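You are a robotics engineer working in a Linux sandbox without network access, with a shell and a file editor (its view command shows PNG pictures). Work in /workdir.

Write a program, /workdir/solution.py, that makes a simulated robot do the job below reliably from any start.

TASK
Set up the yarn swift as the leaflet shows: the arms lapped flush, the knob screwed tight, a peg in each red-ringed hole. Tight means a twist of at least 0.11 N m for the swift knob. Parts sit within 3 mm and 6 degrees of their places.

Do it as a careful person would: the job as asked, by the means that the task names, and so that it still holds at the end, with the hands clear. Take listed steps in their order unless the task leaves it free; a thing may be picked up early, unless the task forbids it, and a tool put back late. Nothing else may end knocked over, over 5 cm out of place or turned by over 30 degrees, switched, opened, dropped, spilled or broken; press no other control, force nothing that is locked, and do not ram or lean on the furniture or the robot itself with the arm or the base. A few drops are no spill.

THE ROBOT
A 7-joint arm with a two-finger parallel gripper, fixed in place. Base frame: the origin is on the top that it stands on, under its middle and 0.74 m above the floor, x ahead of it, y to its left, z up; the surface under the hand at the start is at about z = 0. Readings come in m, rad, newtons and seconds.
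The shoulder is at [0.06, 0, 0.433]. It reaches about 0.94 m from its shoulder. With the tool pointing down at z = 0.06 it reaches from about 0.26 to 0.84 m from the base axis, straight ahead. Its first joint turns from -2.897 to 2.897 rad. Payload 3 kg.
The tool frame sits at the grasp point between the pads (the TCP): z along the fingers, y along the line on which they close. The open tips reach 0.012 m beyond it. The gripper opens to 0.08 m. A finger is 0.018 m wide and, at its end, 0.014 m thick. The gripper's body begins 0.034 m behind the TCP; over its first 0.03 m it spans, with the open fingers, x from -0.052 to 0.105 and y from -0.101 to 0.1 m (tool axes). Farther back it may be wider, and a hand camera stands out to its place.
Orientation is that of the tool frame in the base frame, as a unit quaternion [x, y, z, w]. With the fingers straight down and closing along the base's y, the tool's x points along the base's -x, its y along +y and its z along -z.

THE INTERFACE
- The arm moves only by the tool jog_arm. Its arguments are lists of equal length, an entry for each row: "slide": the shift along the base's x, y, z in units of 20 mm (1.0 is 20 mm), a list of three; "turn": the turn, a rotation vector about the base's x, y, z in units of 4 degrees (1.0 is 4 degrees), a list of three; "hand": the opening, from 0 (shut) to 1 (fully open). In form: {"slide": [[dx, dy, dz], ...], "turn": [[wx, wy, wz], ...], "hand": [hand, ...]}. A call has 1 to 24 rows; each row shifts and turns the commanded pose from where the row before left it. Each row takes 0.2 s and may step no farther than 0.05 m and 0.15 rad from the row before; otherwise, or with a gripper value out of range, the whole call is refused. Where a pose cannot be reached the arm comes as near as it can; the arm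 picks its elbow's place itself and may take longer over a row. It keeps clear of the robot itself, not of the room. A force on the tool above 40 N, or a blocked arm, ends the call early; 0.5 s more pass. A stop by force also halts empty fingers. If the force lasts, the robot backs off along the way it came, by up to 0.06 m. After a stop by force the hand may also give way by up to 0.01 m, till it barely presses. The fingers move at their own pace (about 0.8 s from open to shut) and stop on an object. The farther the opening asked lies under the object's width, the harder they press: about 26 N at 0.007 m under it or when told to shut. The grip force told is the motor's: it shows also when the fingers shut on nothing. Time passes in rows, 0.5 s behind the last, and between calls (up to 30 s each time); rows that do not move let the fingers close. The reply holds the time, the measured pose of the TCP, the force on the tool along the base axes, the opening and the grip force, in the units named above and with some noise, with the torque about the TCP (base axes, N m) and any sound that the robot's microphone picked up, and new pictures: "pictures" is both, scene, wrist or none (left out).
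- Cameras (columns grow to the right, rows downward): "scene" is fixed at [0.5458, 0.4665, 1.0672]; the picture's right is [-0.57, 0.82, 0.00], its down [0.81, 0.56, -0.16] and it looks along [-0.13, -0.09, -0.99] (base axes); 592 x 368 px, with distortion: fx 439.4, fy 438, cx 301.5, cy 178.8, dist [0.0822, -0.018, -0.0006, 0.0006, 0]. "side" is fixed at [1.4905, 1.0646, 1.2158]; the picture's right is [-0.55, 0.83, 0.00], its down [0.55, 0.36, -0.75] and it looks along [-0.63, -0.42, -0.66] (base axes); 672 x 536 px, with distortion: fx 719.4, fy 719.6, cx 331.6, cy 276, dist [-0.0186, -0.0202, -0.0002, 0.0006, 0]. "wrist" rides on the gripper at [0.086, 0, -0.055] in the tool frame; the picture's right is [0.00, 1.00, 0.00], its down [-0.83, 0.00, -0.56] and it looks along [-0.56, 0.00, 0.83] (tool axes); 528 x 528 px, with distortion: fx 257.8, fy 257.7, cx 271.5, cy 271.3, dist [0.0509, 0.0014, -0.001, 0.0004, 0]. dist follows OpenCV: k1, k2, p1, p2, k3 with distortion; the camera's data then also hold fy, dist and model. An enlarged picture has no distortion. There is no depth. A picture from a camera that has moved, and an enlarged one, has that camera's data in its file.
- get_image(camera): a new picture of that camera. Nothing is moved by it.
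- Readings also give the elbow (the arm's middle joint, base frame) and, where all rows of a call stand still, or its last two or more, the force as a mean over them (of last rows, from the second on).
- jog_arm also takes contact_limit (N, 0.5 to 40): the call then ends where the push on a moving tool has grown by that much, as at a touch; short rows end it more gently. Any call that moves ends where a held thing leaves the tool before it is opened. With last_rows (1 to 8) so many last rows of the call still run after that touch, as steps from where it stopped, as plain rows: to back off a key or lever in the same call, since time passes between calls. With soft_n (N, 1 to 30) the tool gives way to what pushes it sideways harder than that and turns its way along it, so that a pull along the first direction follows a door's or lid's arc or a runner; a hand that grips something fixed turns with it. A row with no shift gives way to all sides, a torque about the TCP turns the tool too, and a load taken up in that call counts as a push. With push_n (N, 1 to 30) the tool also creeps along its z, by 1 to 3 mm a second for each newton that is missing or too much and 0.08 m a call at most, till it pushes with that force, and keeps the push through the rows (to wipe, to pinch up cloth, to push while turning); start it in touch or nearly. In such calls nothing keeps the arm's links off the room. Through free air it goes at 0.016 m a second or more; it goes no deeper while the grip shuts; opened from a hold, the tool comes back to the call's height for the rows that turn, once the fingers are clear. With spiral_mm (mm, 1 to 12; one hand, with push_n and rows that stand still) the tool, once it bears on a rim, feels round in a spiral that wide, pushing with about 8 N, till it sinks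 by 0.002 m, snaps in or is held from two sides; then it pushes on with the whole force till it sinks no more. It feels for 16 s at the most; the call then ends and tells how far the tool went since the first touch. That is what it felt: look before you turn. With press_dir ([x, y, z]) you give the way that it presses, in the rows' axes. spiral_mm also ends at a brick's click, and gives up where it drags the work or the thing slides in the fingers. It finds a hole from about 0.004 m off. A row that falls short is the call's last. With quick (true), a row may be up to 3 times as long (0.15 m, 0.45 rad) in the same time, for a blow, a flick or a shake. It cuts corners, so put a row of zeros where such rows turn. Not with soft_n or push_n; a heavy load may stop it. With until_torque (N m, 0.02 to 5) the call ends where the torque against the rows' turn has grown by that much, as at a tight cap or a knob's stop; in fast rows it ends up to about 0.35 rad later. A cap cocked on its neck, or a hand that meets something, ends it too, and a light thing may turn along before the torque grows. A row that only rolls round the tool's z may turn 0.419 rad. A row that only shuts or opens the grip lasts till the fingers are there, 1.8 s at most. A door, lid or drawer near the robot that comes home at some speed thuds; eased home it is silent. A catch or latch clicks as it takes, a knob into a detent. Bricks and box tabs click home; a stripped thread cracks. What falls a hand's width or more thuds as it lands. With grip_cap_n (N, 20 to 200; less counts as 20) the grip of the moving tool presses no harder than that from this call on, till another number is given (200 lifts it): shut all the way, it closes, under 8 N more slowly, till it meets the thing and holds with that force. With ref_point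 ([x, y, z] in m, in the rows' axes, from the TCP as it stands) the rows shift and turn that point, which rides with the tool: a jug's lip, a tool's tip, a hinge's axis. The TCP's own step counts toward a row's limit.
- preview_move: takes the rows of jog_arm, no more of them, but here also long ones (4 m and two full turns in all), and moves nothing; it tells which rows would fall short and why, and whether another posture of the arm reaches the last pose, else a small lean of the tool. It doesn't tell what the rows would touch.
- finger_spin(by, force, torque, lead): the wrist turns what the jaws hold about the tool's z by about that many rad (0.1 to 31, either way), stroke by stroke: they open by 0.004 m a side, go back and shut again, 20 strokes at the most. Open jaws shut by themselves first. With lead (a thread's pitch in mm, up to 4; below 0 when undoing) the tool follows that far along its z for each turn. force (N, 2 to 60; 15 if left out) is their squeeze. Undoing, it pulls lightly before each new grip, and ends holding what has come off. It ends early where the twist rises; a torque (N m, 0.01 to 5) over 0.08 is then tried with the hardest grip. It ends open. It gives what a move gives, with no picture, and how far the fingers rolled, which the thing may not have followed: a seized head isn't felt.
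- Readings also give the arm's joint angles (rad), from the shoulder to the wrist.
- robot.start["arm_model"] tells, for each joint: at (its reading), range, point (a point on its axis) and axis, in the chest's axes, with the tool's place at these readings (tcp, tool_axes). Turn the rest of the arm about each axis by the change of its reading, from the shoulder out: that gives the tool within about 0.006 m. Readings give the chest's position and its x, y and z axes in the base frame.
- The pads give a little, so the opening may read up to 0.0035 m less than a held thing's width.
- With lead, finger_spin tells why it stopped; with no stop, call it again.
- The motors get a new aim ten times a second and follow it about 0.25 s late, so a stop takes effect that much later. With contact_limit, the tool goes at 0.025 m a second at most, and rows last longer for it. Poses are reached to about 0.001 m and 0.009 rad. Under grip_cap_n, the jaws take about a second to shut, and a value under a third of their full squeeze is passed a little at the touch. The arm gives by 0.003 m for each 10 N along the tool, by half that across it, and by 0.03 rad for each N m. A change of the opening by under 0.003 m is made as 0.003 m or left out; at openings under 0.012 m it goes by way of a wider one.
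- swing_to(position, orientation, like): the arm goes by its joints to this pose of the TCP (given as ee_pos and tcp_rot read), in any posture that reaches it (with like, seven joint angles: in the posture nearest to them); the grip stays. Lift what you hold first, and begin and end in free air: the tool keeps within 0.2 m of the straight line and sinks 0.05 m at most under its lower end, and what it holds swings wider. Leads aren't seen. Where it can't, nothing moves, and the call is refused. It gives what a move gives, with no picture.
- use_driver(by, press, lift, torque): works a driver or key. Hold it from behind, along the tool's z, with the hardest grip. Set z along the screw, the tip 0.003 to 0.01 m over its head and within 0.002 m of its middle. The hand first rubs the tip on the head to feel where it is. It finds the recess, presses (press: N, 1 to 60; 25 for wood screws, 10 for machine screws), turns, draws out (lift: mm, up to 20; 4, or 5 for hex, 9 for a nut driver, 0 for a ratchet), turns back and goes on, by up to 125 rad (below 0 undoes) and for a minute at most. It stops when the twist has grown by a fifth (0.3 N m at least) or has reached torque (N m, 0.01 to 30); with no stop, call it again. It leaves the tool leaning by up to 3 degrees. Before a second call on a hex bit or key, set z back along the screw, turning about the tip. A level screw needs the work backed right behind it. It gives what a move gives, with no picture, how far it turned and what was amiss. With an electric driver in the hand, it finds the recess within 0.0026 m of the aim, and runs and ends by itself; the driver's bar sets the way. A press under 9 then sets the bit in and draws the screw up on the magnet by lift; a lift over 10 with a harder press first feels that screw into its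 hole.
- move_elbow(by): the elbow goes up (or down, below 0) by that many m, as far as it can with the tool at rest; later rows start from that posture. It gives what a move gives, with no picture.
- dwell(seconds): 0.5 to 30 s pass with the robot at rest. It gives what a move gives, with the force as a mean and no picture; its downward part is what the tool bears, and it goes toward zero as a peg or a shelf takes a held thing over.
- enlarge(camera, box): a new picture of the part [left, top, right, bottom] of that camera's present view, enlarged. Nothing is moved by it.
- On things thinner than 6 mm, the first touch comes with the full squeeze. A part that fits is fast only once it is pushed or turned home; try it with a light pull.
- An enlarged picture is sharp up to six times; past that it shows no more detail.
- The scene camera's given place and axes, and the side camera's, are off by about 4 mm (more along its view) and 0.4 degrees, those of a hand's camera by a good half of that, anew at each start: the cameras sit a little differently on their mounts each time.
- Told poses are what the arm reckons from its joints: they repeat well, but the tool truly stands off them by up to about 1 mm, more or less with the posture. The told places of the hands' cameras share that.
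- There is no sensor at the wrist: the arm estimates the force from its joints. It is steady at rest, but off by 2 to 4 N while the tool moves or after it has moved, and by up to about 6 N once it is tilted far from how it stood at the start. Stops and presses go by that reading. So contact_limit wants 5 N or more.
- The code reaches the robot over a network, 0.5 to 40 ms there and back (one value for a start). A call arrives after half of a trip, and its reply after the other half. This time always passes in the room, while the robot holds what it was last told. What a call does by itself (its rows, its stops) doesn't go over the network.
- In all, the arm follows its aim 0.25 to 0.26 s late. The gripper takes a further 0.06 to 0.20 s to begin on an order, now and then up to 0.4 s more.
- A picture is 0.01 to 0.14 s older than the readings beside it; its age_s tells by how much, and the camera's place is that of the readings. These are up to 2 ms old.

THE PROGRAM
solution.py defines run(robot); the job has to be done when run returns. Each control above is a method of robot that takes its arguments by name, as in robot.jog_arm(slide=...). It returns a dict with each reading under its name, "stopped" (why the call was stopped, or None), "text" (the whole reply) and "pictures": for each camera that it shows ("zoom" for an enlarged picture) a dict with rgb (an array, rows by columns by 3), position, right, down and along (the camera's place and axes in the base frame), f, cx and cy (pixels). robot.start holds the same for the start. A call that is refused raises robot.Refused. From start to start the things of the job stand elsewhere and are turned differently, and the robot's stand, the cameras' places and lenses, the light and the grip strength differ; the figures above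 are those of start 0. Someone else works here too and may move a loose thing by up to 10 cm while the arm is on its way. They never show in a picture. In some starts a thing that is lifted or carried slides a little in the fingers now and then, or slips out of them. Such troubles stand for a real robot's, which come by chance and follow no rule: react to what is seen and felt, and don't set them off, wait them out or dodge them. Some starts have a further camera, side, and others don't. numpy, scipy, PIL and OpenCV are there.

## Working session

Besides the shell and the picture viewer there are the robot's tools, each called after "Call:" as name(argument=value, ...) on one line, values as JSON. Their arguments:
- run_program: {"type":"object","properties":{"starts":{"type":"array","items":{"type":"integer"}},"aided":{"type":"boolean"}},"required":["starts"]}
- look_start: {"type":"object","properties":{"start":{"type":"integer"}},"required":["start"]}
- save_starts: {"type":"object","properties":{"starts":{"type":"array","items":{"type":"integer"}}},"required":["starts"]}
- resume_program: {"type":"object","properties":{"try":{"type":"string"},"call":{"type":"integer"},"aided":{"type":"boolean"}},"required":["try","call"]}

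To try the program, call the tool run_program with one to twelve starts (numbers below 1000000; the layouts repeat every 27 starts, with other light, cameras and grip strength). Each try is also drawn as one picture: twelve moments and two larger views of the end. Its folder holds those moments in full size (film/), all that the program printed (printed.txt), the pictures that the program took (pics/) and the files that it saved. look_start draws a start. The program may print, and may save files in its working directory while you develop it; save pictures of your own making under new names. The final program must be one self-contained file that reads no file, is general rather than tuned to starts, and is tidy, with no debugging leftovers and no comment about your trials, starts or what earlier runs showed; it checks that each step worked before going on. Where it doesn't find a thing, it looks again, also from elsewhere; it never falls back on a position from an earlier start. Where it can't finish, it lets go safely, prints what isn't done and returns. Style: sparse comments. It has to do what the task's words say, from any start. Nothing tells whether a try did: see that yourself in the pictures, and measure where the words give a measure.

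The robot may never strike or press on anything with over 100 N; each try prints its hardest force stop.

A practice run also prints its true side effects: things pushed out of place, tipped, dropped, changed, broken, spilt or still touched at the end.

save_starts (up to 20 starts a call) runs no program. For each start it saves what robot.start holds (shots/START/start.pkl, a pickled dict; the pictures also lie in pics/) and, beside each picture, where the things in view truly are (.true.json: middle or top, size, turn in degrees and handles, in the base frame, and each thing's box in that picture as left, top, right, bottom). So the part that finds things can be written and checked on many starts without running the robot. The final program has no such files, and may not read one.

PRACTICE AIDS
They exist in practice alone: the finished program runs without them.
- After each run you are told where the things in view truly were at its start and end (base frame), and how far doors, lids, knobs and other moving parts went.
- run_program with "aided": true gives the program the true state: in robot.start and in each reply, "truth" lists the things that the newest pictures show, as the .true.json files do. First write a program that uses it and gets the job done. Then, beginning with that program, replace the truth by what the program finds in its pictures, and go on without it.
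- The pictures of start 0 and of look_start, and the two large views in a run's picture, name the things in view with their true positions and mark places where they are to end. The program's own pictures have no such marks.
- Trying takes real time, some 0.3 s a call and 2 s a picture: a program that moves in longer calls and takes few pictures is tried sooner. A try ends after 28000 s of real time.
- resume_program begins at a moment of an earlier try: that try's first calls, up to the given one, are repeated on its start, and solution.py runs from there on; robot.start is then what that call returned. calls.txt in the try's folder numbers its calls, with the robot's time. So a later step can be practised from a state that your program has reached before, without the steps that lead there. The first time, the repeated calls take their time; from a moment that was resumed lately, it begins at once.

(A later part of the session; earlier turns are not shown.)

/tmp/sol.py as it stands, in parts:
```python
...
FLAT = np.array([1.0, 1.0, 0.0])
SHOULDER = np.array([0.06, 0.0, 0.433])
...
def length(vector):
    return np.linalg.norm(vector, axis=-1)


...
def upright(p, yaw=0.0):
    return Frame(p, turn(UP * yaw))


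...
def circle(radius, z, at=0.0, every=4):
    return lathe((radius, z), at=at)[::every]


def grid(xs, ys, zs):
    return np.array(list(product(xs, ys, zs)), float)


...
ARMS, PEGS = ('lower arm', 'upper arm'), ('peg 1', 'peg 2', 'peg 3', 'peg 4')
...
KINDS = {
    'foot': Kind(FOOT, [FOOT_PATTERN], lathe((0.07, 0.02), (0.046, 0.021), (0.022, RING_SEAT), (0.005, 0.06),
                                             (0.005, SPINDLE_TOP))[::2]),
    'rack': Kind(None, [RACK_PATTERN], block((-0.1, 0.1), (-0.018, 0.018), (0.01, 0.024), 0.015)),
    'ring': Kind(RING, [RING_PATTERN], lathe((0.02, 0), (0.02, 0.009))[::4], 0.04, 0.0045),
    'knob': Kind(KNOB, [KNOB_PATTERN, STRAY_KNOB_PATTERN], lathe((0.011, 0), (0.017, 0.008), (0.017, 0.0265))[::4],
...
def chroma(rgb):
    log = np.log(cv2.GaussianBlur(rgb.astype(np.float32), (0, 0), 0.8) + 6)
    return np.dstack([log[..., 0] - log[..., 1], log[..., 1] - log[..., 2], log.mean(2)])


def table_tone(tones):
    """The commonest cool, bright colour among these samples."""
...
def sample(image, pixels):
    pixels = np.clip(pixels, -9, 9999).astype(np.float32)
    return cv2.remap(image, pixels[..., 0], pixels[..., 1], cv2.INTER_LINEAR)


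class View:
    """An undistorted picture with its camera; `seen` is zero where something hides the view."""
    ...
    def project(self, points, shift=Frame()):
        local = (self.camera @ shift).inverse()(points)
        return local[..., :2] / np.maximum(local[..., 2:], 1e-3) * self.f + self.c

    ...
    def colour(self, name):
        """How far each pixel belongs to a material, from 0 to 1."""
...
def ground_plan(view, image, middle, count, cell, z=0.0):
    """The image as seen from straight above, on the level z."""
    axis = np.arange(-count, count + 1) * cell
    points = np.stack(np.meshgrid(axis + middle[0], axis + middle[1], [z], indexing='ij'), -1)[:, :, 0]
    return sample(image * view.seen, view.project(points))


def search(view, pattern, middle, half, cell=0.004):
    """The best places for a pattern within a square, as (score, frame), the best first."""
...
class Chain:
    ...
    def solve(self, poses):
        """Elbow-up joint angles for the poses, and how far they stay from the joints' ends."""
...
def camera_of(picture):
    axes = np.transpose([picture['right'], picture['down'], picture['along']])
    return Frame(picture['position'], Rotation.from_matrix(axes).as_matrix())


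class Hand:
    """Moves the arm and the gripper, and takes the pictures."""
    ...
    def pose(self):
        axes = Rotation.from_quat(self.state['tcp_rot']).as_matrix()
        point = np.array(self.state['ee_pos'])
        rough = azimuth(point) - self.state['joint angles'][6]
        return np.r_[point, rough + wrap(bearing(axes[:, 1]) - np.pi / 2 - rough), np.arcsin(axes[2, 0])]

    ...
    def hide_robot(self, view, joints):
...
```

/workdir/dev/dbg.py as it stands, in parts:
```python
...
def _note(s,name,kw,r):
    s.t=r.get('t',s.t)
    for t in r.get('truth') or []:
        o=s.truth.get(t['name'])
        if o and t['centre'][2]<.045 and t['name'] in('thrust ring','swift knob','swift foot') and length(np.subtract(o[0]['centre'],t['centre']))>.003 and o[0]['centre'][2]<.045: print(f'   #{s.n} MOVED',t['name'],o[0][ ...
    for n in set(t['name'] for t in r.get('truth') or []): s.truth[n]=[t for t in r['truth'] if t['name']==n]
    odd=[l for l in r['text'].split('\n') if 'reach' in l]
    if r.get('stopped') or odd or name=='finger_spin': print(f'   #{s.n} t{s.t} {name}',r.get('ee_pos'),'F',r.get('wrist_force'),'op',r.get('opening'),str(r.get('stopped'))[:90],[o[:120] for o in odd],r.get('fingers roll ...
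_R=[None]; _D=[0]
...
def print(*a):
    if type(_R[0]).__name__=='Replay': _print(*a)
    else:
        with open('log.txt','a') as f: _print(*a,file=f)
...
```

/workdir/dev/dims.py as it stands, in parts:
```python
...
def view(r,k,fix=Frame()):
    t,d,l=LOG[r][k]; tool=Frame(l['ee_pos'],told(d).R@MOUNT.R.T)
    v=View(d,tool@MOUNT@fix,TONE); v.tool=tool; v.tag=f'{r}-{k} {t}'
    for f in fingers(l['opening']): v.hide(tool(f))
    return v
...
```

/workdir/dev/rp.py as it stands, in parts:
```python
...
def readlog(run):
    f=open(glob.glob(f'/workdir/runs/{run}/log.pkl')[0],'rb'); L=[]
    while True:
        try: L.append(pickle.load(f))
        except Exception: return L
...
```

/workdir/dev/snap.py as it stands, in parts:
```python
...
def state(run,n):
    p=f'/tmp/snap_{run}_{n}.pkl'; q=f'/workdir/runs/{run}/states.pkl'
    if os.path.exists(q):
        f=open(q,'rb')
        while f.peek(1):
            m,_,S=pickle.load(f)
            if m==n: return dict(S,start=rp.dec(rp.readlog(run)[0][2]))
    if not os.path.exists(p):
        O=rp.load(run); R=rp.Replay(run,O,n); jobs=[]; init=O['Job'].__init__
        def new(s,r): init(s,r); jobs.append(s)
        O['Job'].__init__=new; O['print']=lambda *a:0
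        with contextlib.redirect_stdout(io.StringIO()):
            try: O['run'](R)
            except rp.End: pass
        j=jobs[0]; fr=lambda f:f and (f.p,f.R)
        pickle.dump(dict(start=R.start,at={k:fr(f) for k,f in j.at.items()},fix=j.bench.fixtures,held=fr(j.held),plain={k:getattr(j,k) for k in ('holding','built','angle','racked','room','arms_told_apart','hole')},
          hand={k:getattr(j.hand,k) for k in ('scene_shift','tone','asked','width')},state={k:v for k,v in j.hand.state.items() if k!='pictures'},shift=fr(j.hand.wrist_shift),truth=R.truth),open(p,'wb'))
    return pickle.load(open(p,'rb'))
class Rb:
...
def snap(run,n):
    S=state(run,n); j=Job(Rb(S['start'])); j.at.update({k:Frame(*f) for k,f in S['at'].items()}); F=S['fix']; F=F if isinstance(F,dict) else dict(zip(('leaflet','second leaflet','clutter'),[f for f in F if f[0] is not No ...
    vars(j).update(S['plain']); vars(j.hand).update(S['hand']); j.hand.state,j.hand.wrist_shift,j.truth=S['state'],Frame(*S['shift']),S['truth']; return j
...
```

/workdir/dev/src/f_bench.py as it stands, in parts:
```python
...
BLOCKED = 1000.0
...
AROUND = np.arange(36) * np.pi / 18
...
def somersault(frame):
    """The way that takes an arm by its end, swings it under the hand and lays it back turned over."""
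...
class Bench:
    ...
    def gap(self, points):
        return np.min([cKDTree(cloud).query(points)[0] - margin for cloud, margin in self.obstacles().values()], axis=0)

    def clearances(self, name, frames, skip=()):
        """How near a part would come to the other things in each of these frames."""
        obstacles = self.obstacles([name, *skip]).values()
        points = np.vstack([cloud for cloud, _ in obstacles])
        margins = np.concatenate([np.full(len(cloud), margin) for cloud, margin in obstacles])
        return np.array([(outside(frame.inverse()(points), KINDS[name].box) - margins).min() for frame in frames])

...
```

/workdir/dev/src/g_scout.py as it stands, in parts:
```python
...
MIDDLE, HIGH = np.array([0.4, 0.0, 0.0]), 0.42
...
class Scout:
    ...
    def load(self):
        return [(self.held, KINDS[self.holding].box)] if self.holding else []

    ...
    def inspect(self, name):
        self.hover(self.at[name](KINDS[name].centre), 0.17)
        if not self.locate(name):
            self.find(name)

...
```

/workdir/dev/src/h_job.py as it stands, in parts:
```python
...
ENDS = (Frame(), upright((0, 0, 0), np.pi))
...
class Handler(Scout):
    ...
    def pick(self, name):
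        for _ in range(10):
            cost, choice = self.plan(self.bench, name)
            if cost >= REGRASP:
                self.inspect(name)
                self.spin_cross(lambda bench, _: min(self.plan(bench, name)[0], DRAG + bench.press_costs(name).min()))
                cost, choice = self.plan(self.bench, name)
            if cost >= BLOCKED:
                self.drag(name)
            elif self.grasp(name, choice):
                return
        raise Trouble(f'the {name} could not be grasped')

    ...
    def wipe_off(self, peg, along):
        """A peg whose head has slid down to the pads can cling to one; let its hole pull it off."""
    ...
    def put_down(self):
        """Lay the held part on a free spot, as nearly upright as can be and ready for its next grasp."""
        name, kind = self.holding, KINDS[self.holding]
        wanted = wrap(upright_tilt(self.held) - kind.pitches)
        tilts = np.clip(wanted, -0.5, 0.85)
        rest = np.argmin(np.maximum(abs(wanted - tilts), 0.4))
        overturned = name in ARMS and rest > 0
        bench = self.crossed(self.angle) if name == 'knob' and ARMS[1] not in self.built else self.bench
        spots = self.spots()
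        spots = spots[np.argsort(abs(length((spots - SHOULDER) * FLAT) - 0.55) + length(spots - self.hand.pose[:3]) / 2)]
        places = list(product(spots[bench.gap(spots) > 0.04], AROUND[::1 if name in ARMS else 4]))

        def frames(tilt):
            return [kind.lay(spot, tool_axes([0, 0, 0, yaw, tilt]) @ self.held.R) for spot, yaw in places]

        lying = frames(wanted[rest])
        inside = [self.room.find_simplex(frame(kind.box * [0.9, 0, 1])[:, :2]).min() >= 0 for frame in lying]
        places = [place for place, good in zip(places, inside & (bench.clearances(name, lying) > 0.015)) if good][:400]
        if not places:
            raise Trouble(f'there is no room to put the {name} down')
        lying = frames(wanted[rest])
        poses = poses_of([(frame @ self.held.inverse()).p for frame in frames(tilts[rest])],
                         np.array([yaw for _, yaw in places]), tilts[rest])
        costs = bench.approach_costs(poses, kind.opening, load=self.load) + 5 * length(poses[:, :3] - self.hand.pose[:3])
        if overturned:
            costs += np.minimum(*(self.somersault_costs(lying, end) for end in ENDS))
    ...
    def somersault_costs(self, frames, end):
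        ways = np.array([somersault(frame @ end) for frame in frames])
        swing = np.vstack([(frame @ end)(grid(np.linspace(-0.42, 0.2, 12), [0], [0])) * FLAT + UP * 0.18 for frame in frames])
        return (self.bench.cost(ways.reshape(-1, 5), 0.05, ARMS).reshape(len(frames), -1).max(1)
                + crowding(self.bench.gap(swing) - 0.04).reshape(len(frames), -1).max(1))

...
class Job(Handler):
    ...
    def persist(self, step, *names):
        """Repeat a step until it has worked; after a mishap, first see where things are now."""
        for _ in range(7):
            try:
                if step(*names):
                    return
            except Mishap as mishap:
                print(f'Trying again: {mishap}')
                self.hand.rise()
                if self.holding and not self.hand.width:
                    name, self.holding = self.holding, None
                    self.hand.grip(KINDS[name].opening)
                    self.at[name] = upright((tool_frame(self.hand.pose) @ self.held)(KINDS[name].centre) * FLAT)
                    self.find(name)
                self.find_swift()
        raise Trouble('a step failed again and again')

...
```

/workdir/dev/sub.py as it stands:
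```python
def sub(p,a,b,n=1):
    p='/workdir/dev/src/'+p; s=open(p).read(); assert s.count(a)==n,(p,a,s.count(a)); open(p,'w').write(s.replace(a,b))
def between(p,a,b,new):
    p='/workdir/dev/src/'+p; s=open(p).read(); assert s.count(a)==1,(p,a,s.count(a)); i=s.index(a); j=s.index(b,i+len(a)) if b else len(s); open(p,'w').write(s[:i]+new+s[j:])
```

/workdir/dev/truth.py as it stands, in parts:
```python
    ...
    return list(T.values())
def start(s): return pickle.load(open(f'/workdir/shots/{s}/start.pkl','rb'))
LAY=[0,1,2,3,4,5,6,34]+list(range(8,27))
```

```bash
cd /workdir/dev; python3 st.py 038 | sed 's/no-identify#[0-9]* /x/g; s/SLID#[0-9]*\[[^]]*\]/S/g; s/\[[0-9., -]*\]//g; s/inspect([a-z ]*)#[0-9]* //g' | cut -c1-420; grep -h "passed its limit" -B4 ../runs/038_start{0,10}/log.txt | cut -c1-170
```

```text
038_start0 |ring#46 |lower arm#85 spin_cross()#93 put_down()#111 find(lower arm)#121 overturn(lower arm)#135 |lower arm#168 |upper arm#204 spin_cross()#213 put_down()#229 find(upper arm)#242 overturn(upper arm)#256 |upper arm#291 calls 333 t 552.7 cpu 74
038_start1 |ring#45 |lower arm#87 spin_cross()#94 put_down()#111 Trouble: there is no room to put the lower arm down Not done: there is no room to put the lower arm down. Not fitted: lower arm, upper arm, knob, peg 1, peg 2, peg 3, peg 4. put_down()#113 calls 118 t 167.3 cpu 26
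038_start10 find(foot)#34 |ring#76 |lower arm#115 spin_cross()#123 put_down()#139 find(lower arm)#148 overturn(lower arm)#161 |lower arm#195 |upper arm#231 spin_cross()#238 drag(upper arm)#238 no-locate#253 find(upper arm)#253 spin_cross()#273 drag(upper arm)#273 no-locate#287 find(upper arm)#287 spin_cross()#307 put_down()#323 Trouble: there is no room to put the upper arm down Not done: there is no room to put the 
038_start14 |ring#44 |lower arm#82 spin_cross()#89 put_down()#108 Trouble: there is no room to put the lower arm down Not done: there is no room to put the lower arm down. Not fitted: lower arm, upper arm, knob, peg 1, peg 2, peg 3, peg 4. put_down()#110 calls 115 t 174.5 cpu 32
038_start21 find(rack)#8 |ring#48 |lower arm#87 spin_cross()#94 put_down()#115 find(lower arm)#125 overturn(lower arm)#139 |lower arm#172 |upper arm#208 spin_cross()#215 put_down()#230 find(upper arm)#241 overturn(upper arm)#254 |upper arm#286 S calls 329 t 524.7 cpu 62
038_start8 MOVED(swift foot)#20 find(foot)#42 |ring#80 |lower arm#119 spin_cross()#126 put_down()#144 find(lower arm)#154 overturn(lower arm)#167 |lower arm#201 |upper arm#243 spin_cross()#251 put_down()#264 Trouble: there is no room to put the upper arm down Not done: there is no room to put the upper arm down. Not fitted: upper arm, knob, peg 1, peg 2, peg 3, peg 4. put_down()#266 calls 271 t 448.9 cpu 86
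  locate['ring'] #56 -> True [297.6 211.5   0. ] y2.1 t[0. 0.] truth [0.298, 0.211, 0.005] y130.0 t0 q[0.98, 0.96] pose [ 0.2979  0.2108  0.0431  2.9614 -0.002 ] q3 0.009
 > insert[] #61 t85.1
  measure_held[] #67 -> True [-0.2 -0.2 12.4] up [0.1 0.1] q[0.99] pose [ 0.2718  0.4189  0.1085  3.4913 -0.0032] q3 0.035
  measure_foot[] #68 -> True [271.5 419.9   0. ] y2.1 t[0. 0.] truth [0.271, 0.42, 0.041] y-177.0 t0 q[0.88]
   #72 t99.0 jog_arm [0.2719, 0.4201, 0.0523] F [0.0, -1.9, 0.1] op 0.0384 stopped in row 14: the force on the tool passed its limit at 40 N (the readings are from a []  
--
   plan upper arm 1005.5 [ 0.3925  0.0287  0.0144 -0.4015  0.1   ] cpu 0.1
  plan upper arm 1005.5 [ 0.3925  0.0287  0.0144 -0.4015  0.1   ] cpu 0.1
  > drag['upper arm'] #273 t418.5
   #281 t450.4 jog_arm [0.3613, 0.0419, 0.0203] F [0.8, -0.8, 1.6] op 0.0 stopped in row 8: the force on the tool changed by as much as was asked; the commanded pos []  
   #282 t452.4 jog_arm [0.3713, 0.0248, 0.0202] F [0.2, -1.2, 3.0] op 0.0 stopped in row 8: the force on the tool passed its limit at 40 N (the readings are from af []  
```

```bash
cd /workdir/dev; cat > q.py <<'E'
from snap import *
import time
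for run,n in (('038_start1',111),('038_start14',108),('038_start8',264),('038_start10',323),('038_start0',111)):
    j=snap(run,n); b=j.bench; name=j.holding; kind=KINDS[name]
    spots=j.spots(); spots=spots[b.gap(spots)>0.04]
    fr=[upright(s,y) for s in spots for y in AROUND[:18]]
    cl=b.clearances(name,fr)
    for sc in (0.9,0.5,0.0):
        ins=np.array([j.room.find_simplex(f(kind.box*[sc,0,1])[:,:2]).min()>=0 for f in fr])
        F=[f for f,g in zip(fr,ins&(cl>.015)) if g]; F=F[::1+len(F)//500]
        ways=np.array([somersault(f@e) for f in F for e in ENDS]); sp=b.chain.solve(ways.reshape(-1,5))[1].reshape(len(ways),-1)
        c=np.c_[tuple(j.somersault_costs(F,e) for e in ENDS)].ravel()
        print(run,sc,'places',(ins&(cl>.015)).sum(),'ways',len(ways),'reach ok',(sp.min(1)>.02).sum(),'ok',(c<BLOCKED).sum(),'per stage',np.round((sp>.02).mean(0),2))
E
python3 q.py
```

```text
038_start1 0.9 places 31 ways 62 reach ok 9 ok 0 per stage [0.4  0.47 0.42 0.76 0.73 0.66 0.65 0.63 0.63 0.61 0.55 0.68 0.87]
038_start1 0.5 places 174 ways 348 reach ok 71 ok 3 per stage [0.69 0.66 0.64 0.57 0.49 0.55 0.54 0.53 0.52 0.52 0.52 0.62 0.78]
038_start1 0.0 places 511 ways 512 reach ok 59 ok 10 per stage [0.68 0.59 0.62 0.46 0.38 0.42 0.45 0.49 0.48 0.48 0.49 0.57 0.68]
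038_start14 0.9 places 19 ways 38 reach ok 0 ok 0 per stage [0.47 0.47 0.47 0.53 0.5  0.53 0.53 0.53 0.53 0.53 0.53 0.53 0.53]
038_start14 0.5 places 103 ways 206 reach ok 14 ok 0 per stage [0.6  0.55 0.54 0.53 0.41 0.49 0.51 0.51 0.51 0.51 0.51 0.54 0.62]
038_start14 0.0 places 424 ways 848 reach ok 97 ok 27 per stage [0.6  0.58 0.58 0.57 0.47 0.45 0.46 0.47 0.46 0.46 0.47 0.53 0.66]
038_start8 0.9 places 408 ways 816 reach ok 114 ok 21 per stage [0.39 0.45 0.42 0.76 0.68 0.62 0.55 0.48 0.44 0.45 0.52 0.69 0.87]
038_start8 0.5 places 1099 ways 734 reach ok 95 ok 30 per stage [0.42 0.48 0.46 0.75 0.7  0.63 0.53 0.44 0.4  0.41 0.49 0.62 0.76]
038_start8 0.0 places 2248 ways 900 reach ok 91 ok 25 per stage [0.42 0.46 0.47 0.7  0.67 0.61 0.5  0.39 0.36 0.4  0.47 0.55 0.65]
038_start10 0.9 places 226 ways 452 reach ok 117 ok 47 per stage [0.81 0.78 0.77 0.52 0.5  0.5  0.47 0.44 0.44 0.44 0.46 0.44 0.5 ]
038_start10 0.5 places 770 ways 770 reach ok 136 ok 46 per stage [0.77 0.71 0.72 0.54 0.45 0.48 0.47 0.45 0.44 0.45 0.46 0.45 0.52]
038_start10 0.0 places 2095 ways 838 reach ok 141 ok 48 per stage [0.73 0.68 0.7  0.52 0.44 0.44 0.44 0.43 0.43 0.43 0.45 0.47 0.58]
038_start0 0.9 places 55 ways 110 reach ok 21 ok 15 per stage [0.61 0.73 0.71 0.65 0.59 0.52 0.52 0.52 0.52 0.52 0.51 0.56 0.76]
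038_start0 0.5 places 288 ways 576 reach ok 97 ok 60 per stage [0.56 0.66 0.62 0.71 0.65 0.6  0.54 0.52 0.51 0.5  0.52 0.62 0.73]
038_start0 0.0 places 775 ways 776 reach ok 70 ok 41 per stage [0.47 0.54 0.52 0.74 0.68 0.64 0.56 0.47 0.44 0.46 0.51 0.59 0.65]
```

```bash
cd /workdir/dev; cat > q.py <<'E'
from snap import *
import pickle
ims=[]
for s in list(range(0,27))+[34]:
    try: st=pickle.load(open(f'/workdir/shots/{s}/start.pkl','rb'))
    except Exception: continue
    h=Hand(Rb(st)); p=st['pictures']['scene']; view=View(p,camera_of(p),table_tone(chroma(p['rgb']).reshape(-1,3))); h.hide_robot(view,st['joint angles'])
    count,cell=95,.01
    table=ground_plan(view,view.colour('table'),MIDDLE,count,cell)>.5
    _,labels,sizes,_=cv2.connectedComponentsWithStats(cv2.erode(np.uint8(table),np.ones((3,3))))
    big=cv2.erode(np.uint8(labels==1+np.argmax(sizes[1:,4])),np.ones((3,3)))
    axis=np.arange(-count,count+1)*cell; P=np.stack(np.meshgrid(axis+MIDDLE[0],axis+MIDDLE[1],[0],indexing='ij'),-1)[:,:,0]
    im=np.uint8(255*(sample(view.rgb,view.project(P))/255)**.7)[:,:,::-1].copy(); im[big>0,1]=np.minimum(255,im[big>0,1].astype(int)+70)
    cv2.circle(im,(95,61),80,(0,0,255),1); cv2.putText(im,str(s),(3,14),0,.5,(0,255,255)); ims.append(im[10:170])
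rp.grid(ims,cols=7)
E
python3 q.py
```

```text
(no output)
```

View /workdir/view/r.png

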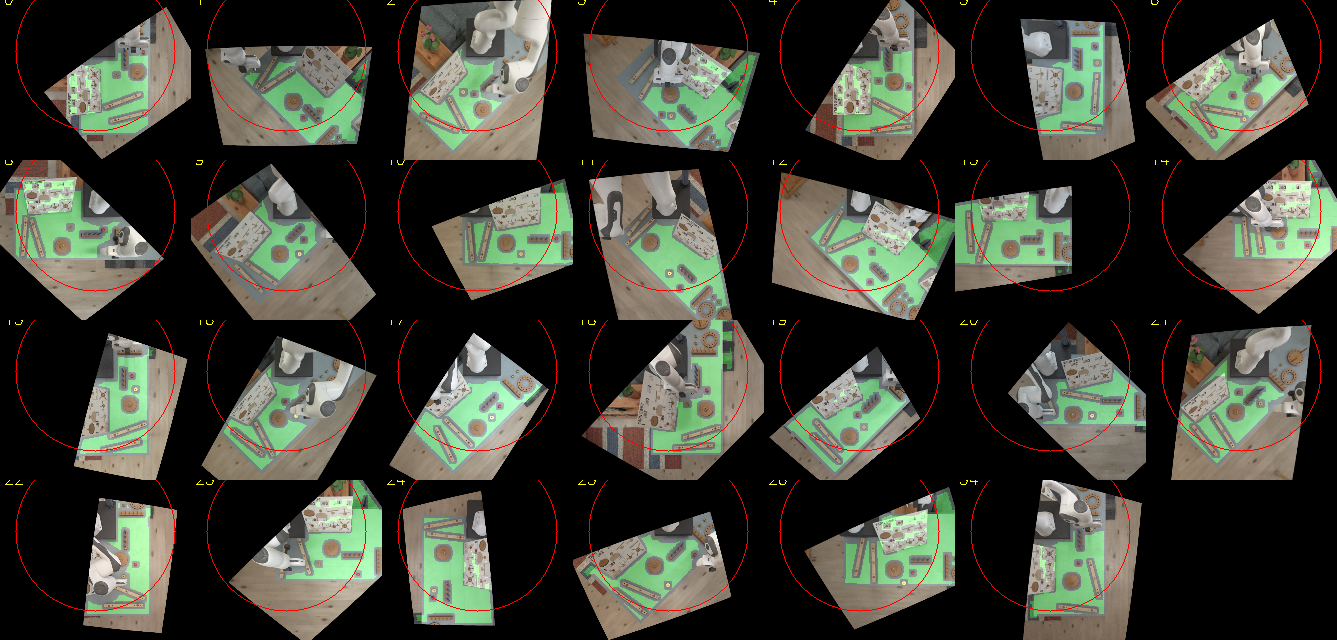

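```bash
cd /workdir/dev; cat > p.py <<'E'
from sub import *
sub('h_job.py',"""        spots = spots[np.argsort(abs(length((spots - SHOULDER) * FLAT) - 0.55) + length(spots - self.hand.pose[:3]) / 2)]
        places = list(product(spots[bench.gap(spots) > 0.04], AROUND[::1 if name in ARMS else 4]))
""","""        places = list(product(spots[bench.gap(spots) > 0.04], AROUND[::1 if name in ARMS else 3]))
        np.random.default_rng(0).shuffle(places)
""")
sub('h_job.py',"> 0.015)) if good][:400]","> 0.015)) if good][:800]")
E
python3 p.py; cat > q.py <<'E'
from snap import *
import time,glob,re
class Stop(Exception): pass
def tr(g): raise Stop(np.round(g,2))
for d in sorted(glob.glob('/workdir/runs/03[5-8]_*')):
  run=d.split('/')[-1]
  for n in re.findall(r"> put_down\[\] #(\d+)",open(d+'/log.txt').read()):
    j=snap(run,int(n)); j.travel=tr; t=time.time()
    if not j.holding: continue
    try: j.put_down()
    except (Stop,Trouble) as e: print(run,n,j.holding,e,round(time.time()-t))
E
python3 q.py
```

```text
035_start0 577 peg 2 [ 0.46  0.21  0.1   0.52 -0.01] 3
035_start21 1507 peg 4 [ 0.78 -0.14  0.1   1.57 -0.5 ] 3
035_start21 1567 peg 4 [ 0.64 -0.24  0.1   0.52  0.01] 5
035_start23 640 peg 2 [ 0.48  0.54  0.1   2.09 -0.21] 4
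036_start18 489 knob [ 0.73  0.2   0.11  2.09 -0.5 ] 3
037_start24 173 upper arm [ 0.07 -0.38  0.1  -1.05  0.01] 3
037_start24 237 upper arm [ 0.1  -0.4   0.1  -0.87  0.01] 3
037_start26 242 knob [0.53 0.08 0.11 1.05 0.6 ] 13
037_start26 284 knob [ 0.45  0.12  0.12  2.09 -0.5 ] 3
037_start26 326 knob [0.43 0.13 0.11 0.   0.1 ] 4
038_start0 111 lower arm [ 0.64  0.32  0.1  -1.05  0.  ] 2
038_start0 229 upper arm [ 0.52  0.18  0.1   2.97 -0.  ] 9
038_start1 111 lower arm there is no room to put the lower arm down 1
038_start1 113 lower arm there is no room to put the lower arm down 1
038_start10 139 lower arm [ 0.49  0.31  0.1   1.75 -0.01] 2
038_start10 323 upper arm there is no room to put the upper arm down 5
038_start10 325 upper arm there is no room to put the upper arm down 5
038_start14 108 lower arm there is no room to put the lower arm down 1
038_start14 110 lower arm there is no room to put the lower arm down 1
038_start21 115 lower arm [ 0.6  -0.    0.1  -0.87 -0.  ] 2
038_start21 230 upper arm [ 0.69 -0.17  0.1   1.22  0.  ] 9
038_start8 144 lower arm [ 0.27 -0.35  0.1  -2.44 -0.  ] 3
038_start8 264 upper arm [ 0.33 -0.61  0.1   0.35 -0.  ] 9
038_start8 266 upper arm [ 0.33 -0.61  0.1   0.35 -0.  ] 9
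```

```bash
cd /workdir/dev; cat > p.py <<'E'
from sub import *
sub('h_job.py',"np.maximum(abs(wanted - tilts), 0.4))","np.maximum(abs(wanted - tilts), 0.5))")
sub('h_job.py','''        for _ in range(7):
            try:''','''        for _ in range(10):
            try:''')
E
python3 p.py; python3 build.py dbg.py; cat > q.py <<'E'
import rp,glob,collections,re
C=collections.Counter()
for d in sorted(glob.glob('/workdir/runs/03[67]_*')):
    for name,kw,r in rp.readlog(d.split('/')[-1])[1:]:
        for l in r['text'].split('\n'):
            if re.search('sound|heard|crack|click|thud',l): C[name,re.sub(r'[-\d.]+','N',l)[:110]]+=1
        if name=='finger_spin': last=r['text']
for k,v in C.most_common(12): print(v,k)
print(last[:900])
E
python3 q.py
```

```text
1724 lines
19 ('jog_arm', 'heard: thud')
1 ('swing_to', 'heard: thud')
t: 565.1
ee_pos: [0.4828, -0.074, 0.0873]
tcp_rot: [-0.006, 1.0, 0.0, 0.002]
wrist_force: [-0.6, 0.3, -2.0]
mean force: [-0.59, 0.26, -1.97]
torque: [0.01, -0.1, -0.02]
opening: 0.0507
finger_force: 0.0
joint angles: [-0.122, 0.506, -0.023, 2.548, 0.138, 0.084, -0.291]
elbow: [0.2829, -0.029, 0.669]
chest position: [0.0, -0.0002, 0.4331]
chest axes: [[1.0, 0.0, 0.0], [0.0, 1.0, 0.0], [0.0, 0.0, 1.0]]
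fingers rolled: 0.209
strokes: 2
stopped: the twist at the wrist rose to the torque asked for
```

Call:
run_program(starts=[100,101,102,103,104,105,106,107,108,109,110,111], aided=true)

```text
start 100: the program ran to its end; ended at 755 s after 420 calls; force stops 0; side effects: none; picture: runs/039_start100/film.png
truly, at the start (base frame, m): swift foot middle [0.704, -0.095, 0.041], turned 127.0 degrees; thrust ring middle [0.606, 0.046, 0.005], turned -9.0 degrees; swift arm middle [0.695, -0.307, 0.009], turned -139.0 degrees; swift arm middle [0.822, -0.325, 0.009], turned -135.0 degrees; yarn peg middle [0.43, 0.065, 0.057], turned 135.0 degrees; yarn peg middle [0.398, 0.097, 0.057], turned 135.0 degrees; yarn peg middle [0.366, 0.129, 0.057], turned 135.0 degrees; yarn peg middle [0.334, 0.161, 0.057], turned 135.0 degrees; swift knob middle [0.489, -0.019, 0.014], turned 172.0 degrees; lantern cane middle [0.308, 0.407, 0.047], turned 135.0 degrees; lantern cane middle [0.281, 0.38, 0.047], turned 135.0 degrees; lantern cane middle [0.254, 0.353, 0.047], turned 135.0 degrees; lantern cane middle [0.227, 0.326, 0.047], turned 135.0 degrees; lantern cane middle [0.2, 0.299, 0.047], turned 135.0 degrees; lantern cane middle [0.173, 0.272, 0.047], turned 135.0 degrees; lantern ring middle [0.191, 0.474, 0.007], turned 135.0 degrees
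truly, at the end (base frame, m): swift foot middle [0.704, -0.095, 0.041], turned 125.0 degrees; thrust ring middle [0.704, -0.095, 0.045], turned -1.0 degrees; swift arm middle [0.704, -0.095, 0.058], turned -159.0 degrees; swift arm middle [0.704, -0.095, 0.058], turned -69.0 degrees; yarn peg middle [0.573, -0.146, 0.1], turned 37.0 degrees; yarn peg middle [0.834, -0.044, 0.1], turned 27.0 degrees; yarn peg middle [0.754, -0.226, 0.1], turned 106.0 degrees; yarn peg middle [0.652, 0.035, 0.1], turned 137.0 degrees; swift knob middle [0.704, -0.095, 0.082], turned 162.0 degrees

start 101: the program ran to its end; ended at 695 s after 420 calls; force stops 0; side effects: none; picture: runs/039_start101/film.png
truly, at the start (base frame, m): swift foot middle [0.488, 0.227, 0.041], turned -176.0 degrees; thrust ring middle [0.497, 0.414, 0.005], turned -175.0 degrees; swift arm middle [0.298, 0.307, 0.009], turned 80.0 degrees; swift arm middle [0.316, -0.024, 0.009], turned -158.0 degrees; yarn peg middle [0.35, 0.543, 0.057], turned 90.0 degrees; yarn peg middle [0.35, 0.588, 0.057], turned 90.0 degrees; yarn peg middle [0.35, 0.633, 0.057], turned 90.0 degrees; yarn peg middle [0.35, 0.678, 0.057], turned 90.0 degrees; swift knob middle [0.473, 0.69, 0.014], turned -160.0 degrees; leaflet middle [0.089, 0.377, 0.133], turned 103.0 degrees
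truly, at the end (base frame, m): swift foot middle [0.489, 0.226, 0.041], turned 179.0 degrees; thrust ring middle [0.489, 0.226, 0.045], turned 179.0 degrees; swift arm middle [0.489, 0.225, 0.058], turned 154.0 degrees; swift arm middle [0.489, 0.225, 0.058], turned -116.0 degrees; yarn peg middle [0.615, 0.163, 0.1], turned 154.0 degrees; yarn peg middle [0.363, 0.287, 0.1], turned 154.0 degrees; yarn peg middle [0.55, 0.351, 0.1], turned 65.0 degrees; yarn peg middle [0.427, 0.1, 0.1], turned 94.0 degrees; swift knob middle [0.489, 0.226, 0.082], turned 144.0 degrees

start 102: the program ran to its end; ended at 832 s after 512 calls; force stops 0; side effects: none; picture: runs/039_start102/film.png
truly, at the start (base frame, m): swift foot middle [0.469, -0.064, 0.041], turned -78.0 degrees; thrust ring middle [0.385, 0.188, 0.005], turned 23.0 degrees; swift arm middle [0.654, -0.19, 0.009], turned 33.0 degrees; swift arm middle [0.747, -0.37, 0.009], turned -141.0 degrees; yarn peg middle [0.359, 0.065, 0.057], turned 135.0 degrees; yarn peg middle [0.327, 0.097, 0.057], turned 135.0 degrees; yarn peg middle [0.295, 0.129, 0.057], turned 135.0 degrees; yarn peg middle [0.263, 0.161, 0.057], turned 135.0 degrees; swift knob middle [0.273, -0.031, 0.014], turned -99.0 degrees; lantern cane middle [0.21, 0.38, 0.047], turned 135.0 degrees; lantern cane middle [0.237, 0.407, 0.047], turned 135.0 degrees; lantern cane middle [0.183, 0.353, 0.047], turned 135.0 degrees; lantern cane middle [0.156, 0.326, 0.047], turned 135.0 degrees; lantern cane middle [0.129, 0.299, 0.047], turned 135.0 degrees
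truly, at the end (base frame, m): swift foot middle [0.41, -0.045, 0.041], turned -78.0 degrees; thrust ring middle [0.41, -0.045, 0.045], turned -35.0 degrees; swift arm middle [0.41, -0.046, 0.058], turned 0.0 degrees; swift arm middle [0.41, -0.046, 0.058], turned -90.0 degrees; yarn peg middle [0.27, -0.045, 0.1], turned 174.0 degrees; yarn peg middle [0.55, -0.047, 0.1], turned 165.0 degrees; yarn peg middle [0.41, -0.186, 0.1], turned -105.0 degrees; yarn peg middle [0.411, 0.094, 0.1], turned -145.0 degrees; swift knob middle [0.41, -0.045, 0.082], turned -148.0 degrees

start 103: the program ran to its end; ended at 715 s after 396 calls; force stops 0; side effects: none; picture: runs/039_start103/film.png
truly, at the start (base frame, m): swift foot middle [0.333, 0.249, 0.041], turned 135.0 degrees; thrust ring middle [0.502, 0.28, 0.005], turned 70.0 degrees; swift arm middle [0.652, 0.311, 0.009], turned -112.0 degrees; swift arm middle [0.787, 0.279, 0.009], turned -89.0 degrees; yarn peg middle [0.207, 0.3, 0.057], turned 180.0 degrees; yarn peg middle [0.162, 0.3, 0.057], turned 180.0 degrees; yarn peg middle [0.117, 0.3, 0.057], turned 180.0 degrees; yarn peg middle [0.072, 0.3, 0.057], turned 180.0 degrees; swift knob middle [0.383, 0.4, 0.014], turned -58.0 degrees; leaflet middle [0.44, -0.019, 0.133], turned 180.0 degrees
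truly, at the end (base frame, m): swift foot middle [0.333, 0.248, 0.041], turned 133.0 degrees; thrust ring middle [0.333, 0.248, 0.045], turned 62.0 degrees; swift arm middle [0.332, 0.248, 0.058], turned -137.0 degrees; swift arm middle [0.333, 0.248, 0.058], turned -47.0 degrees; yarn peg middle [0.23, 0.152, 0.1], turned -152.0 degrees; yarn peg middle [0.434, 0.344, 0.1], turned -166.0 degrees; yarn peg middle [0.429, 0.146, 0.1], turned 88.0 degrees; yarn peg middle [0.236, 0.35, 0.1], turned -121.0 degrees; swift knob middle [0.333, 0.248, 0.082], turned -72.0 degrees

start 104: the program ran to its end; ended at 631 s after 354 calls; force stops 0; side effects: none; picture: runs/039_start104/film.png
truly, at the start (base frame, m): swift foot middle [0.234, 0.457, 0.041], turned 90.0 degrees; thrust ring middle [0.382, 0.328, 0.005], turned -92.0 degrees; swift arm middle [0.3, 0.184, 0.009], turned -162.0 degrees; swift arm middle [0.334, -0.02, 0.009], turned 174.0 degrees; yarn peg middle [0.3, 0.593, 0.057], turned 90.0 degrees; yarn peg middle [0.3, 0.638, 0.057], turned 90.0 degrees; yarn peg middle [0.3, 0.683, 0.057], turned 90.0 degrees; yarn peg middle [0.3, 0.728, 0.057], turned 90.0 degrees; swift knob middle [0.488, 0.718, 0.014], turned -78.0 degrees; leaflet middle [-0.033, 0.434, 0.133], turned 91.0 degrees
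truly, at the end (base frame, m): swift foot middle [0.234, 0.457, 0.041], turned 89.0 degrees; thrust ring middle [0.234, 0.456, 0.045], turned -103.0 degrees; swift arm middle [0.233, 0.456, 0.058], turned -142.0 degrees; swift arm middle [0.234, 0.456, 0.058], turned -52.0 degrees; yarn peg middle [0.148, 0.567, 0.1], turned 52.0 degrees; yarn peg middle [0.319, 0.345, 0.1], turned 140.0 degrees; yarn peg middle [0.344, 0.542, 0.1], turned 37.0 degrees; yarn peg middle [0.123, 0.37, 0.1], turned 37.0 degrees; swift knob middle [0.234, 0.457, 0.082], turned -61.0 degrees; leaflet middle [-0.033, 0.434, 0.133], turned 91.0 degrees

start 105: the program ran to its end; ended at 732 s after 428 calls; force stops 0; side effects: none; picture: runs/039_start105/film.png
truly, at the start (base frame, m): swift foot middle [0.279, -0.339, 0.041], turned 37.0 degrees; thrust ring middle [0.652, -0.427, 0.005], turned 91.0 degrees; swift arm middle [0.109, -0.31, 0.009], turned -96.0 degrees; swift arm middle [-0.01, -0.342, 0.009], turned 101.0 degrees; yarn peg middle [0.593, -0.3, 0.057], turned 0.0 degrees; yarn peg middle [0.638, -0.3, 0.057], turned 0.0 degrees; yarn peg middle [0.683, -0.3, 0.057], turned 0.0 degrees; yarn peg middle [0.728, -0.3, 0.057], turned 0.0 degrees; swift knob middle [0.724, -0.441, 0.014], turned -59.0 degrees; leaflet middle [0.384, -0.029, 0.133], turned 0.0 degrees; potted geranium middle [0.51, 0.35, 0.11], turned -90.0 degrees
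truly, at the end (base frame, m): swift foot middle [0.23, -0.364, 0.041], turned 24.0 degrees; thrust ring middle [0.23, -0.364, 0.045], turned 78.0 degrees; swift arm middle [0.23, -0.364, 0.058], turned -128.0 degrees; swift arm middle [0.23, -0.364, 0.058], turned 142.0 degrees; yarn peg middle [0.144, -0.474, 0.1], turned 56.0 degrees; yarn peg middle [0.316, -0.253, 0.1], turned 59.0 degrees; yarn peg middle [0.34, -0.45, 0.1], turned -38.0 degrees; yarn peg middle [0.12, -0.277, 0.1], turned -177.0 degrees; swift knob middle [0.23, -0.364, 0.082], turned -41.0 degrees; leaflet middle [0.384, -0.029, 0.133], turned 0.0 degrees

start 106: the program ran to its end; ended at 671 s after 374 calls; force stops 0; side effects: none; picture: runs/039_start106/film.png
truly, at the start (base frame, m): swift foot middle [0.414, -0.136, 0.041], turned 90.0 degrees; thrust ring middle [0.604, -0.005, 0.005], turned -81.0 degrees; swift arm middle [0.653, -0.276, 0.009], turned -113.0 degrees; swift arm middle [0.769, -0.375, 0.009], turned -127.0 degrees; yarn peg middle [0.324, 0.03, 0.057], turned 135.0 degrees; yarn peg middle [0.292, 0.062, 0.057], turned 135.0 degrees; yarn peg middle [0.26, 0.094, 0.057], turned 135.0 degrees; yarn peg middle [0.228, 0.125, 0.057], turned 135.0 degrees; swift knob middle [0.307, 0.257, 0.014], turned 62.0 degrees
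truly, at the end (base frame, m): swift foot middle [0.414, -0.136, 0.041], turned 90.0 degrees; thrust ring middle [0.414, -0.136, 0.045], turned -90.0 degrees; swift arm middle [0.414, -0.136, 0.058], turned 0.0 degrees; swift arm middle [0.414, -0.136, 0.058], turned -90.0 degrees; yarn peg middle [0.274, -0.135, 0.1], turned 174.0 degrees; yarn peg middle [0.555, -0.137, 0.1], turned 173.0 degrees; yarn peg middle [0.413, -0.276, 0.1], turned 84.0 degrees; yarn peg middle [0.415, 0.004, 0.1], turned -155.0 degrees; swift knob middle [0.414, -0.136, 0.082], turned 101.0 degrees

start 107: the program ran to its end; ended at 637 s after 345 calls; force stops 0; side effects: none; picture: runs/039_start107/film.png
truly, at the start (base frame, m): swift foot middle [0.44, 0.355, 0.041], turned -153.0 degrees; thrust ring middle [0.573, 0.451, 0.005], turned 5.0 degrees; swift arm middle [0.377, 0.151, 0.009], turned 2.0 degrees; swift arm middle [0.32, 0.012, 0.009], turned 169.0 degrees; yarn peg middle [0.35, 0.543, 0.057], turned 90.0 degrees; yarn peg middle [0.35, 0.588, 0.057], turned 90.0 degrees; yarn peg middle [0.35, 0.633, 0.057], turned 90.0 degrees; yarn peg middle [0.35, 0.678, 0.057], turned 90.0 degrees; swift knob middle [0.471, 0.535, 0.014], turned 166.0 degrees; leaflet middle [0.137, 0.441, 0.133], turned 105.0 degrees
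truly, at the end (base frame, m): swift foot middle [0.44, 0.355, 0.041], turned -155.0 degrees; thrust ring middle [0.44, 0.355, 0.045], turned 4.0 degrees; swift arm middle [0.44, 0.354, 0.058], turned -38.0 degrees; swift arm middle [0.44, 0.355, 0.058], turned -128.0 degrees; yarn peg middle [0.55, 0.268, 0.1], turned 142.0 degrees; yarn peg middle [0.33, 0.44, 0.1], turned 143.0 degrees; yarn peg middle [0.354, 0.243, 0.1], turned 94.0 degrees; yarn peg middle [0.526, 0.465, 0.1], turned 52.0 degrees; swift knob middle [0.44, 0.355, 0.082], turned 178.0 degrees; leaflet middle [0.137, 0.441, 0.133], turned 105.0 degrees

start 108: the program ran to its end; ended at 641 s after 352 calls; force stops 0; side effects: none; picture: runs/039_start108/film.png
truly, at the start (base frame, m): swift foot middle [0.271, 0.42, 0.041], turned -177.0 degrees; thrust ring middle [0.298, 0.211, 0.005], turned 130.0 degrees; swift arm middle [0.558, 0.277, 0.009], turned 110.0 degrees; swift arm middle [0.714, 0.339, 0.009], turned -76.0 degrees; yarn peg middle [0.207, 0.3, 0.057], turned -180.0 degrees; yarn peg middle [0.162, 0.3, 0.057], turned -180.0 degrees; yarn peg middle [0.117, 0.3, 0.057], turned -180.0 degrees; yarn peg middle [0.072, 0.3, 0.057], turned -180.0 degrees; swift knob middle [0.075, 0.481, 0.014], turned 54.0 degrees
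truly, at the end (base frame, m): swift foot middle [0.271, 0.42, 0.041], turned -177.0 degrees; thrust ring middle [0.271, 0.42, 0.045], turned 158.0 degrees; swift arm middle [0.272, 0.419, 0.058], turned 105.0 degrees; swift arm middle [0.272, 0.42, 0.058], turned -165.0 degrees; yarn peg middle [0.308, 0.284, 0.1], turned 94.0 degrees; yarn peg middle [0.236, 0.555, 0.1], turned -105.0 degrees; yarn peg middle [0.407, 0.456, 0.1], turned -165.0 degrees; yarn peg middle [0.136, 0.384, 0.1], turned 123.0 degrees; swift knob middle [0.271, 0.42, 0.082], turned 28.0 degrees; lantern cane middle [-0.12, 0.379, 0.047], turned -180.0 degrees; lantern cane middle [-0.12, 0.417, 0.047], turned -180.0 degrees; lantern cane middle [-0.12, 0.341, 0.047], turned -180.0 degrees; lantern cane middle [-0.12, 0.455, 0.047], turned -180.0 degrees; lantern cane middle [-0.12, 0.303, 0.047], turned -180.0 degrees; lantern cane middle [-0.12, 0.265, 0.047], turned -180.0 degrees

start 109: the program ran to its end; ended at 667 s after 384 calls; force stops 0; side effects: none; picture: runs/039_start109/film.png
truly, at the start (base frame, m): swift foot middle [0.563, 0.069, 0.041], turned -87.0 degrees; thrust ring middle [0.653, 0.329, 0.005], turned 136.0 degrees; swift arm middle [0.346, -0.088, 0.009], turned 123.0 degrees; swift arm middle [0.265, -0.192, 0.009], turned 147.0 degrees; yarn peg middle [0.631, 0.207, 0.057], turned 45.0 degrees; yarn peg middle [0.663, 0.239, 0.057], turned 45.0 degrees; yarn peg middle [0.695, 0.271, 0.057], turned 45.0 degrees; yarn peg middle [0.726, 0.303, 0.057], turned 45.0 degrees; swift knob middle [0.717, 0.17, 0.014], turned 177.0 degrees
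truly, at the end (base frame, m): swift foot middle [0.488, 0.131, 0.041], turned -90.0 degrees; thrust ring middle [0.488, 0.131, 0.045], turned -115.0 degrees; swift arm middle [0.488, 0.131, 0.058], turned 165.0 degrees; swift arm middle [0.488, 0.131, 0.058], turned 75.0 degrees; yarn peg middle [0.623, 0.095, 0.1], turned -8.0 degrees; yarn peg middle [0.352, 0.167, 0.1], turned 10.0 degrees; yarn peg middle [0.452, -0.004, 0.1], turned 39.0 degrees; yarn peg middle [0.524, 0.267, 0.1], turned 81.0 degrees; swift knob middle [0.488, 0.131, 0.082], turned -179.0 degrees; leaflet middle [0.294, 0.321, 0.133], turned 46.0 degrees

start 110: the program ran to its end; ended at 677 s after 373 calls; force stops 0; side effects: none; picture: runs/039_start110/film.png
truly, at the start (base frame, m): swift foot middle [0.645, 0.045, 0.041], turned 77.0 degrees; thrust ring middle [0.469, -0.149, 0.005], turned 157.0 degrees; swift arm middle [0.691, -0.206, 0.009], turned 28.0 degrees; swift arm middle [0.778, -0.385, 0.009], turned -114.0 degrees; yarn peg middle [0.43, 0.065, 0.057], turned 135.0 degrees; yarn peg middle [0.398, 0.097, 0.057], turned 135.0 degrees; yarn peg middle [0.366, 0.129, 0.057], turned 135.0 degrees; yarn peg middle [0.334, 0.161, 0.057], turned 135.0 degrees; swift knob middle [0.492, -0.037, 0.014], turned -125.0 degrees; leaflet middle [0.364, -0.328, 0.133], turned 137.0 degrees; potted geranium middle [0.028, -0.453, 0.11], turned 45.0 degrees
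truly, at the end (base frame, m): swift foot middle [0.645, 0.045, 0.041], turned 76.0 degrees; thrust ring middle [0.646, 0.045, 0.045], turned 166.0 degrees; swift arm middle [0.645, 0.045, 0.058], turned 60.0 degrees; swift arm middle [0.645, 0.045, 0.058], turned -30.0 degrees; yarn peg middle [0.574, -0.076, 0.1], turned 67.0 degrees; yarn peg middle [0.716, 0.165, 0.1], turned 66.0 degrees; yarn peg middle [0.766, -0.026, 0.1], turned 156.0 degrees; yarn peg middle [0.524, 0.115, 0.1], turned 135.0 degrees; swift knob middle [0.645, 0.045, 0.082], turned -132.0 degrees

start 111: the program ran to its end; ended at 640 s after 347 calls; force stops 0; side effects: none; picture: runs/039_start111/film.png
truly, at the start (base frame, m): swift foot middle [0.484, 0.024, 0.041], turned 153.0 degrees; thrust ring middle [0.696, 0.033, 0.005], turned -50.0 degrees; swift arm middle [0.36, -0.183, 0.009], turned -31.0 degrees; swift arm middle [0.225, -0.25, 0.009], turned 140.0 degrees; yarn peg middle [0.631, 0.136, 0.057], turned 45.0 degrees; yarn peg middle [0.663, 0.168, 0.057], turned 45.0 degrees; yarn peg middle [0.695, 0.2, 0.057], turned 45.0 degrees; yarn peg middle [0.727, 0.232, 0.057], turned 45.0 degrees; swift knob middle [0.689, -0.064, 0.014], turned 159.0 degrees; leaflet middle [0.323, 0.265, 0.133], turned 56.0 degrees
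truly, at the end (base frame, m): swift foot middle [0.484, 0.023, 0.041], turned 153.0 degrees; thrust ring middle [0.485, 0.023, 0.045], turned -61.0 degrees; swift arm middle [0.484, 0.023, 0.058], turned 7.0 degrees; swift arm middle [0.484, 0.023, 0.058], turned 97.0 degrees; yarn peg middle [0.345, 0.006, 0.1], turned -168.0 degrees; yarn peg middle [0.623, 0.04, 0.1], turned 2.0 degrees; yarn peg middle [0.467, 0.162, 0.1], turned 42.0 degrees; yarn peg middle [0.5, -0.116, 0.1], turned 101.0 degrees; swift knob middle [0.484, 0.023, 0.082], turned 176.0 degrees; leaflet middle [0.323, 0.265, 0.133], turned 56.0 degrees
```

```bash
cd /workdir/dev; cat > s.sh <<'E'
python3 st.py $@ | sed 's/no-identify#[0-9]* /x/g; s/|peg [1-4]#[0-9]* /p/g; s/SLID#[0-9]*\[[^]]*\]/S/g; s/\[[0-9., -]*\]//g; s/inspect([a-z0-9 ]*)#[0-9]* //g; s/|ring#[0-9]*/R/g; s/|lower arm#[0-9]*/L/g; s/|upper arm#[0-9]*/U/g; s/|knob#[0-9]*/K/g; s/ t [0-9.]* cpu [0-9]*//; s/wipe_off(peg .)#[0-9]*/w/g' | cut -c1-500
E
sh s.sh 039
```

```text
039_start100 R L U spin_cross()#133 drag(upper arm)#133 DROP#167 find(upper arm)#170 U K pS w pppcalls 420
039_start101 find(rack)#14 R L U S K S pno-measure_cross#283 pppcalls 420
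039_start102 MOVED(swift foot)#16 find(foot)#38 find(ring)#77 R K put_down()#155 L U DROP#222 find(upper arm)#225 U DROP#270 find(upper arm)#273 U K ppppcalls 512
039_start103 R L U K DROP#187 find(knob)#190 K pw ppS w pS w calls 396
039_start104 R L S U S K S ppppS w calls 354
039_start105 MOVED(swift foot)#12 find(foot)#34 R L S S U K pS no-measure_cross#265 w pS w find(peg 2)#341 ppcalls 428
039_start106 R L U spin_cross()#138 drag(upper arm)#138 K ppppcalls 374
039_start107 R L U S K ppppcalls 345
039_start108 R L U K ppppcalls 352
039_start109 MOVED(swift foot)#18 MOVED(swift foot)#19 find(foot)#40 R L U S K ppppcalls 384
039_start110 R L U spin_cross()#138 drag(upper arm)#138 K ppppcalls 373
039_start111 R L U S K ppppcalls 347
```

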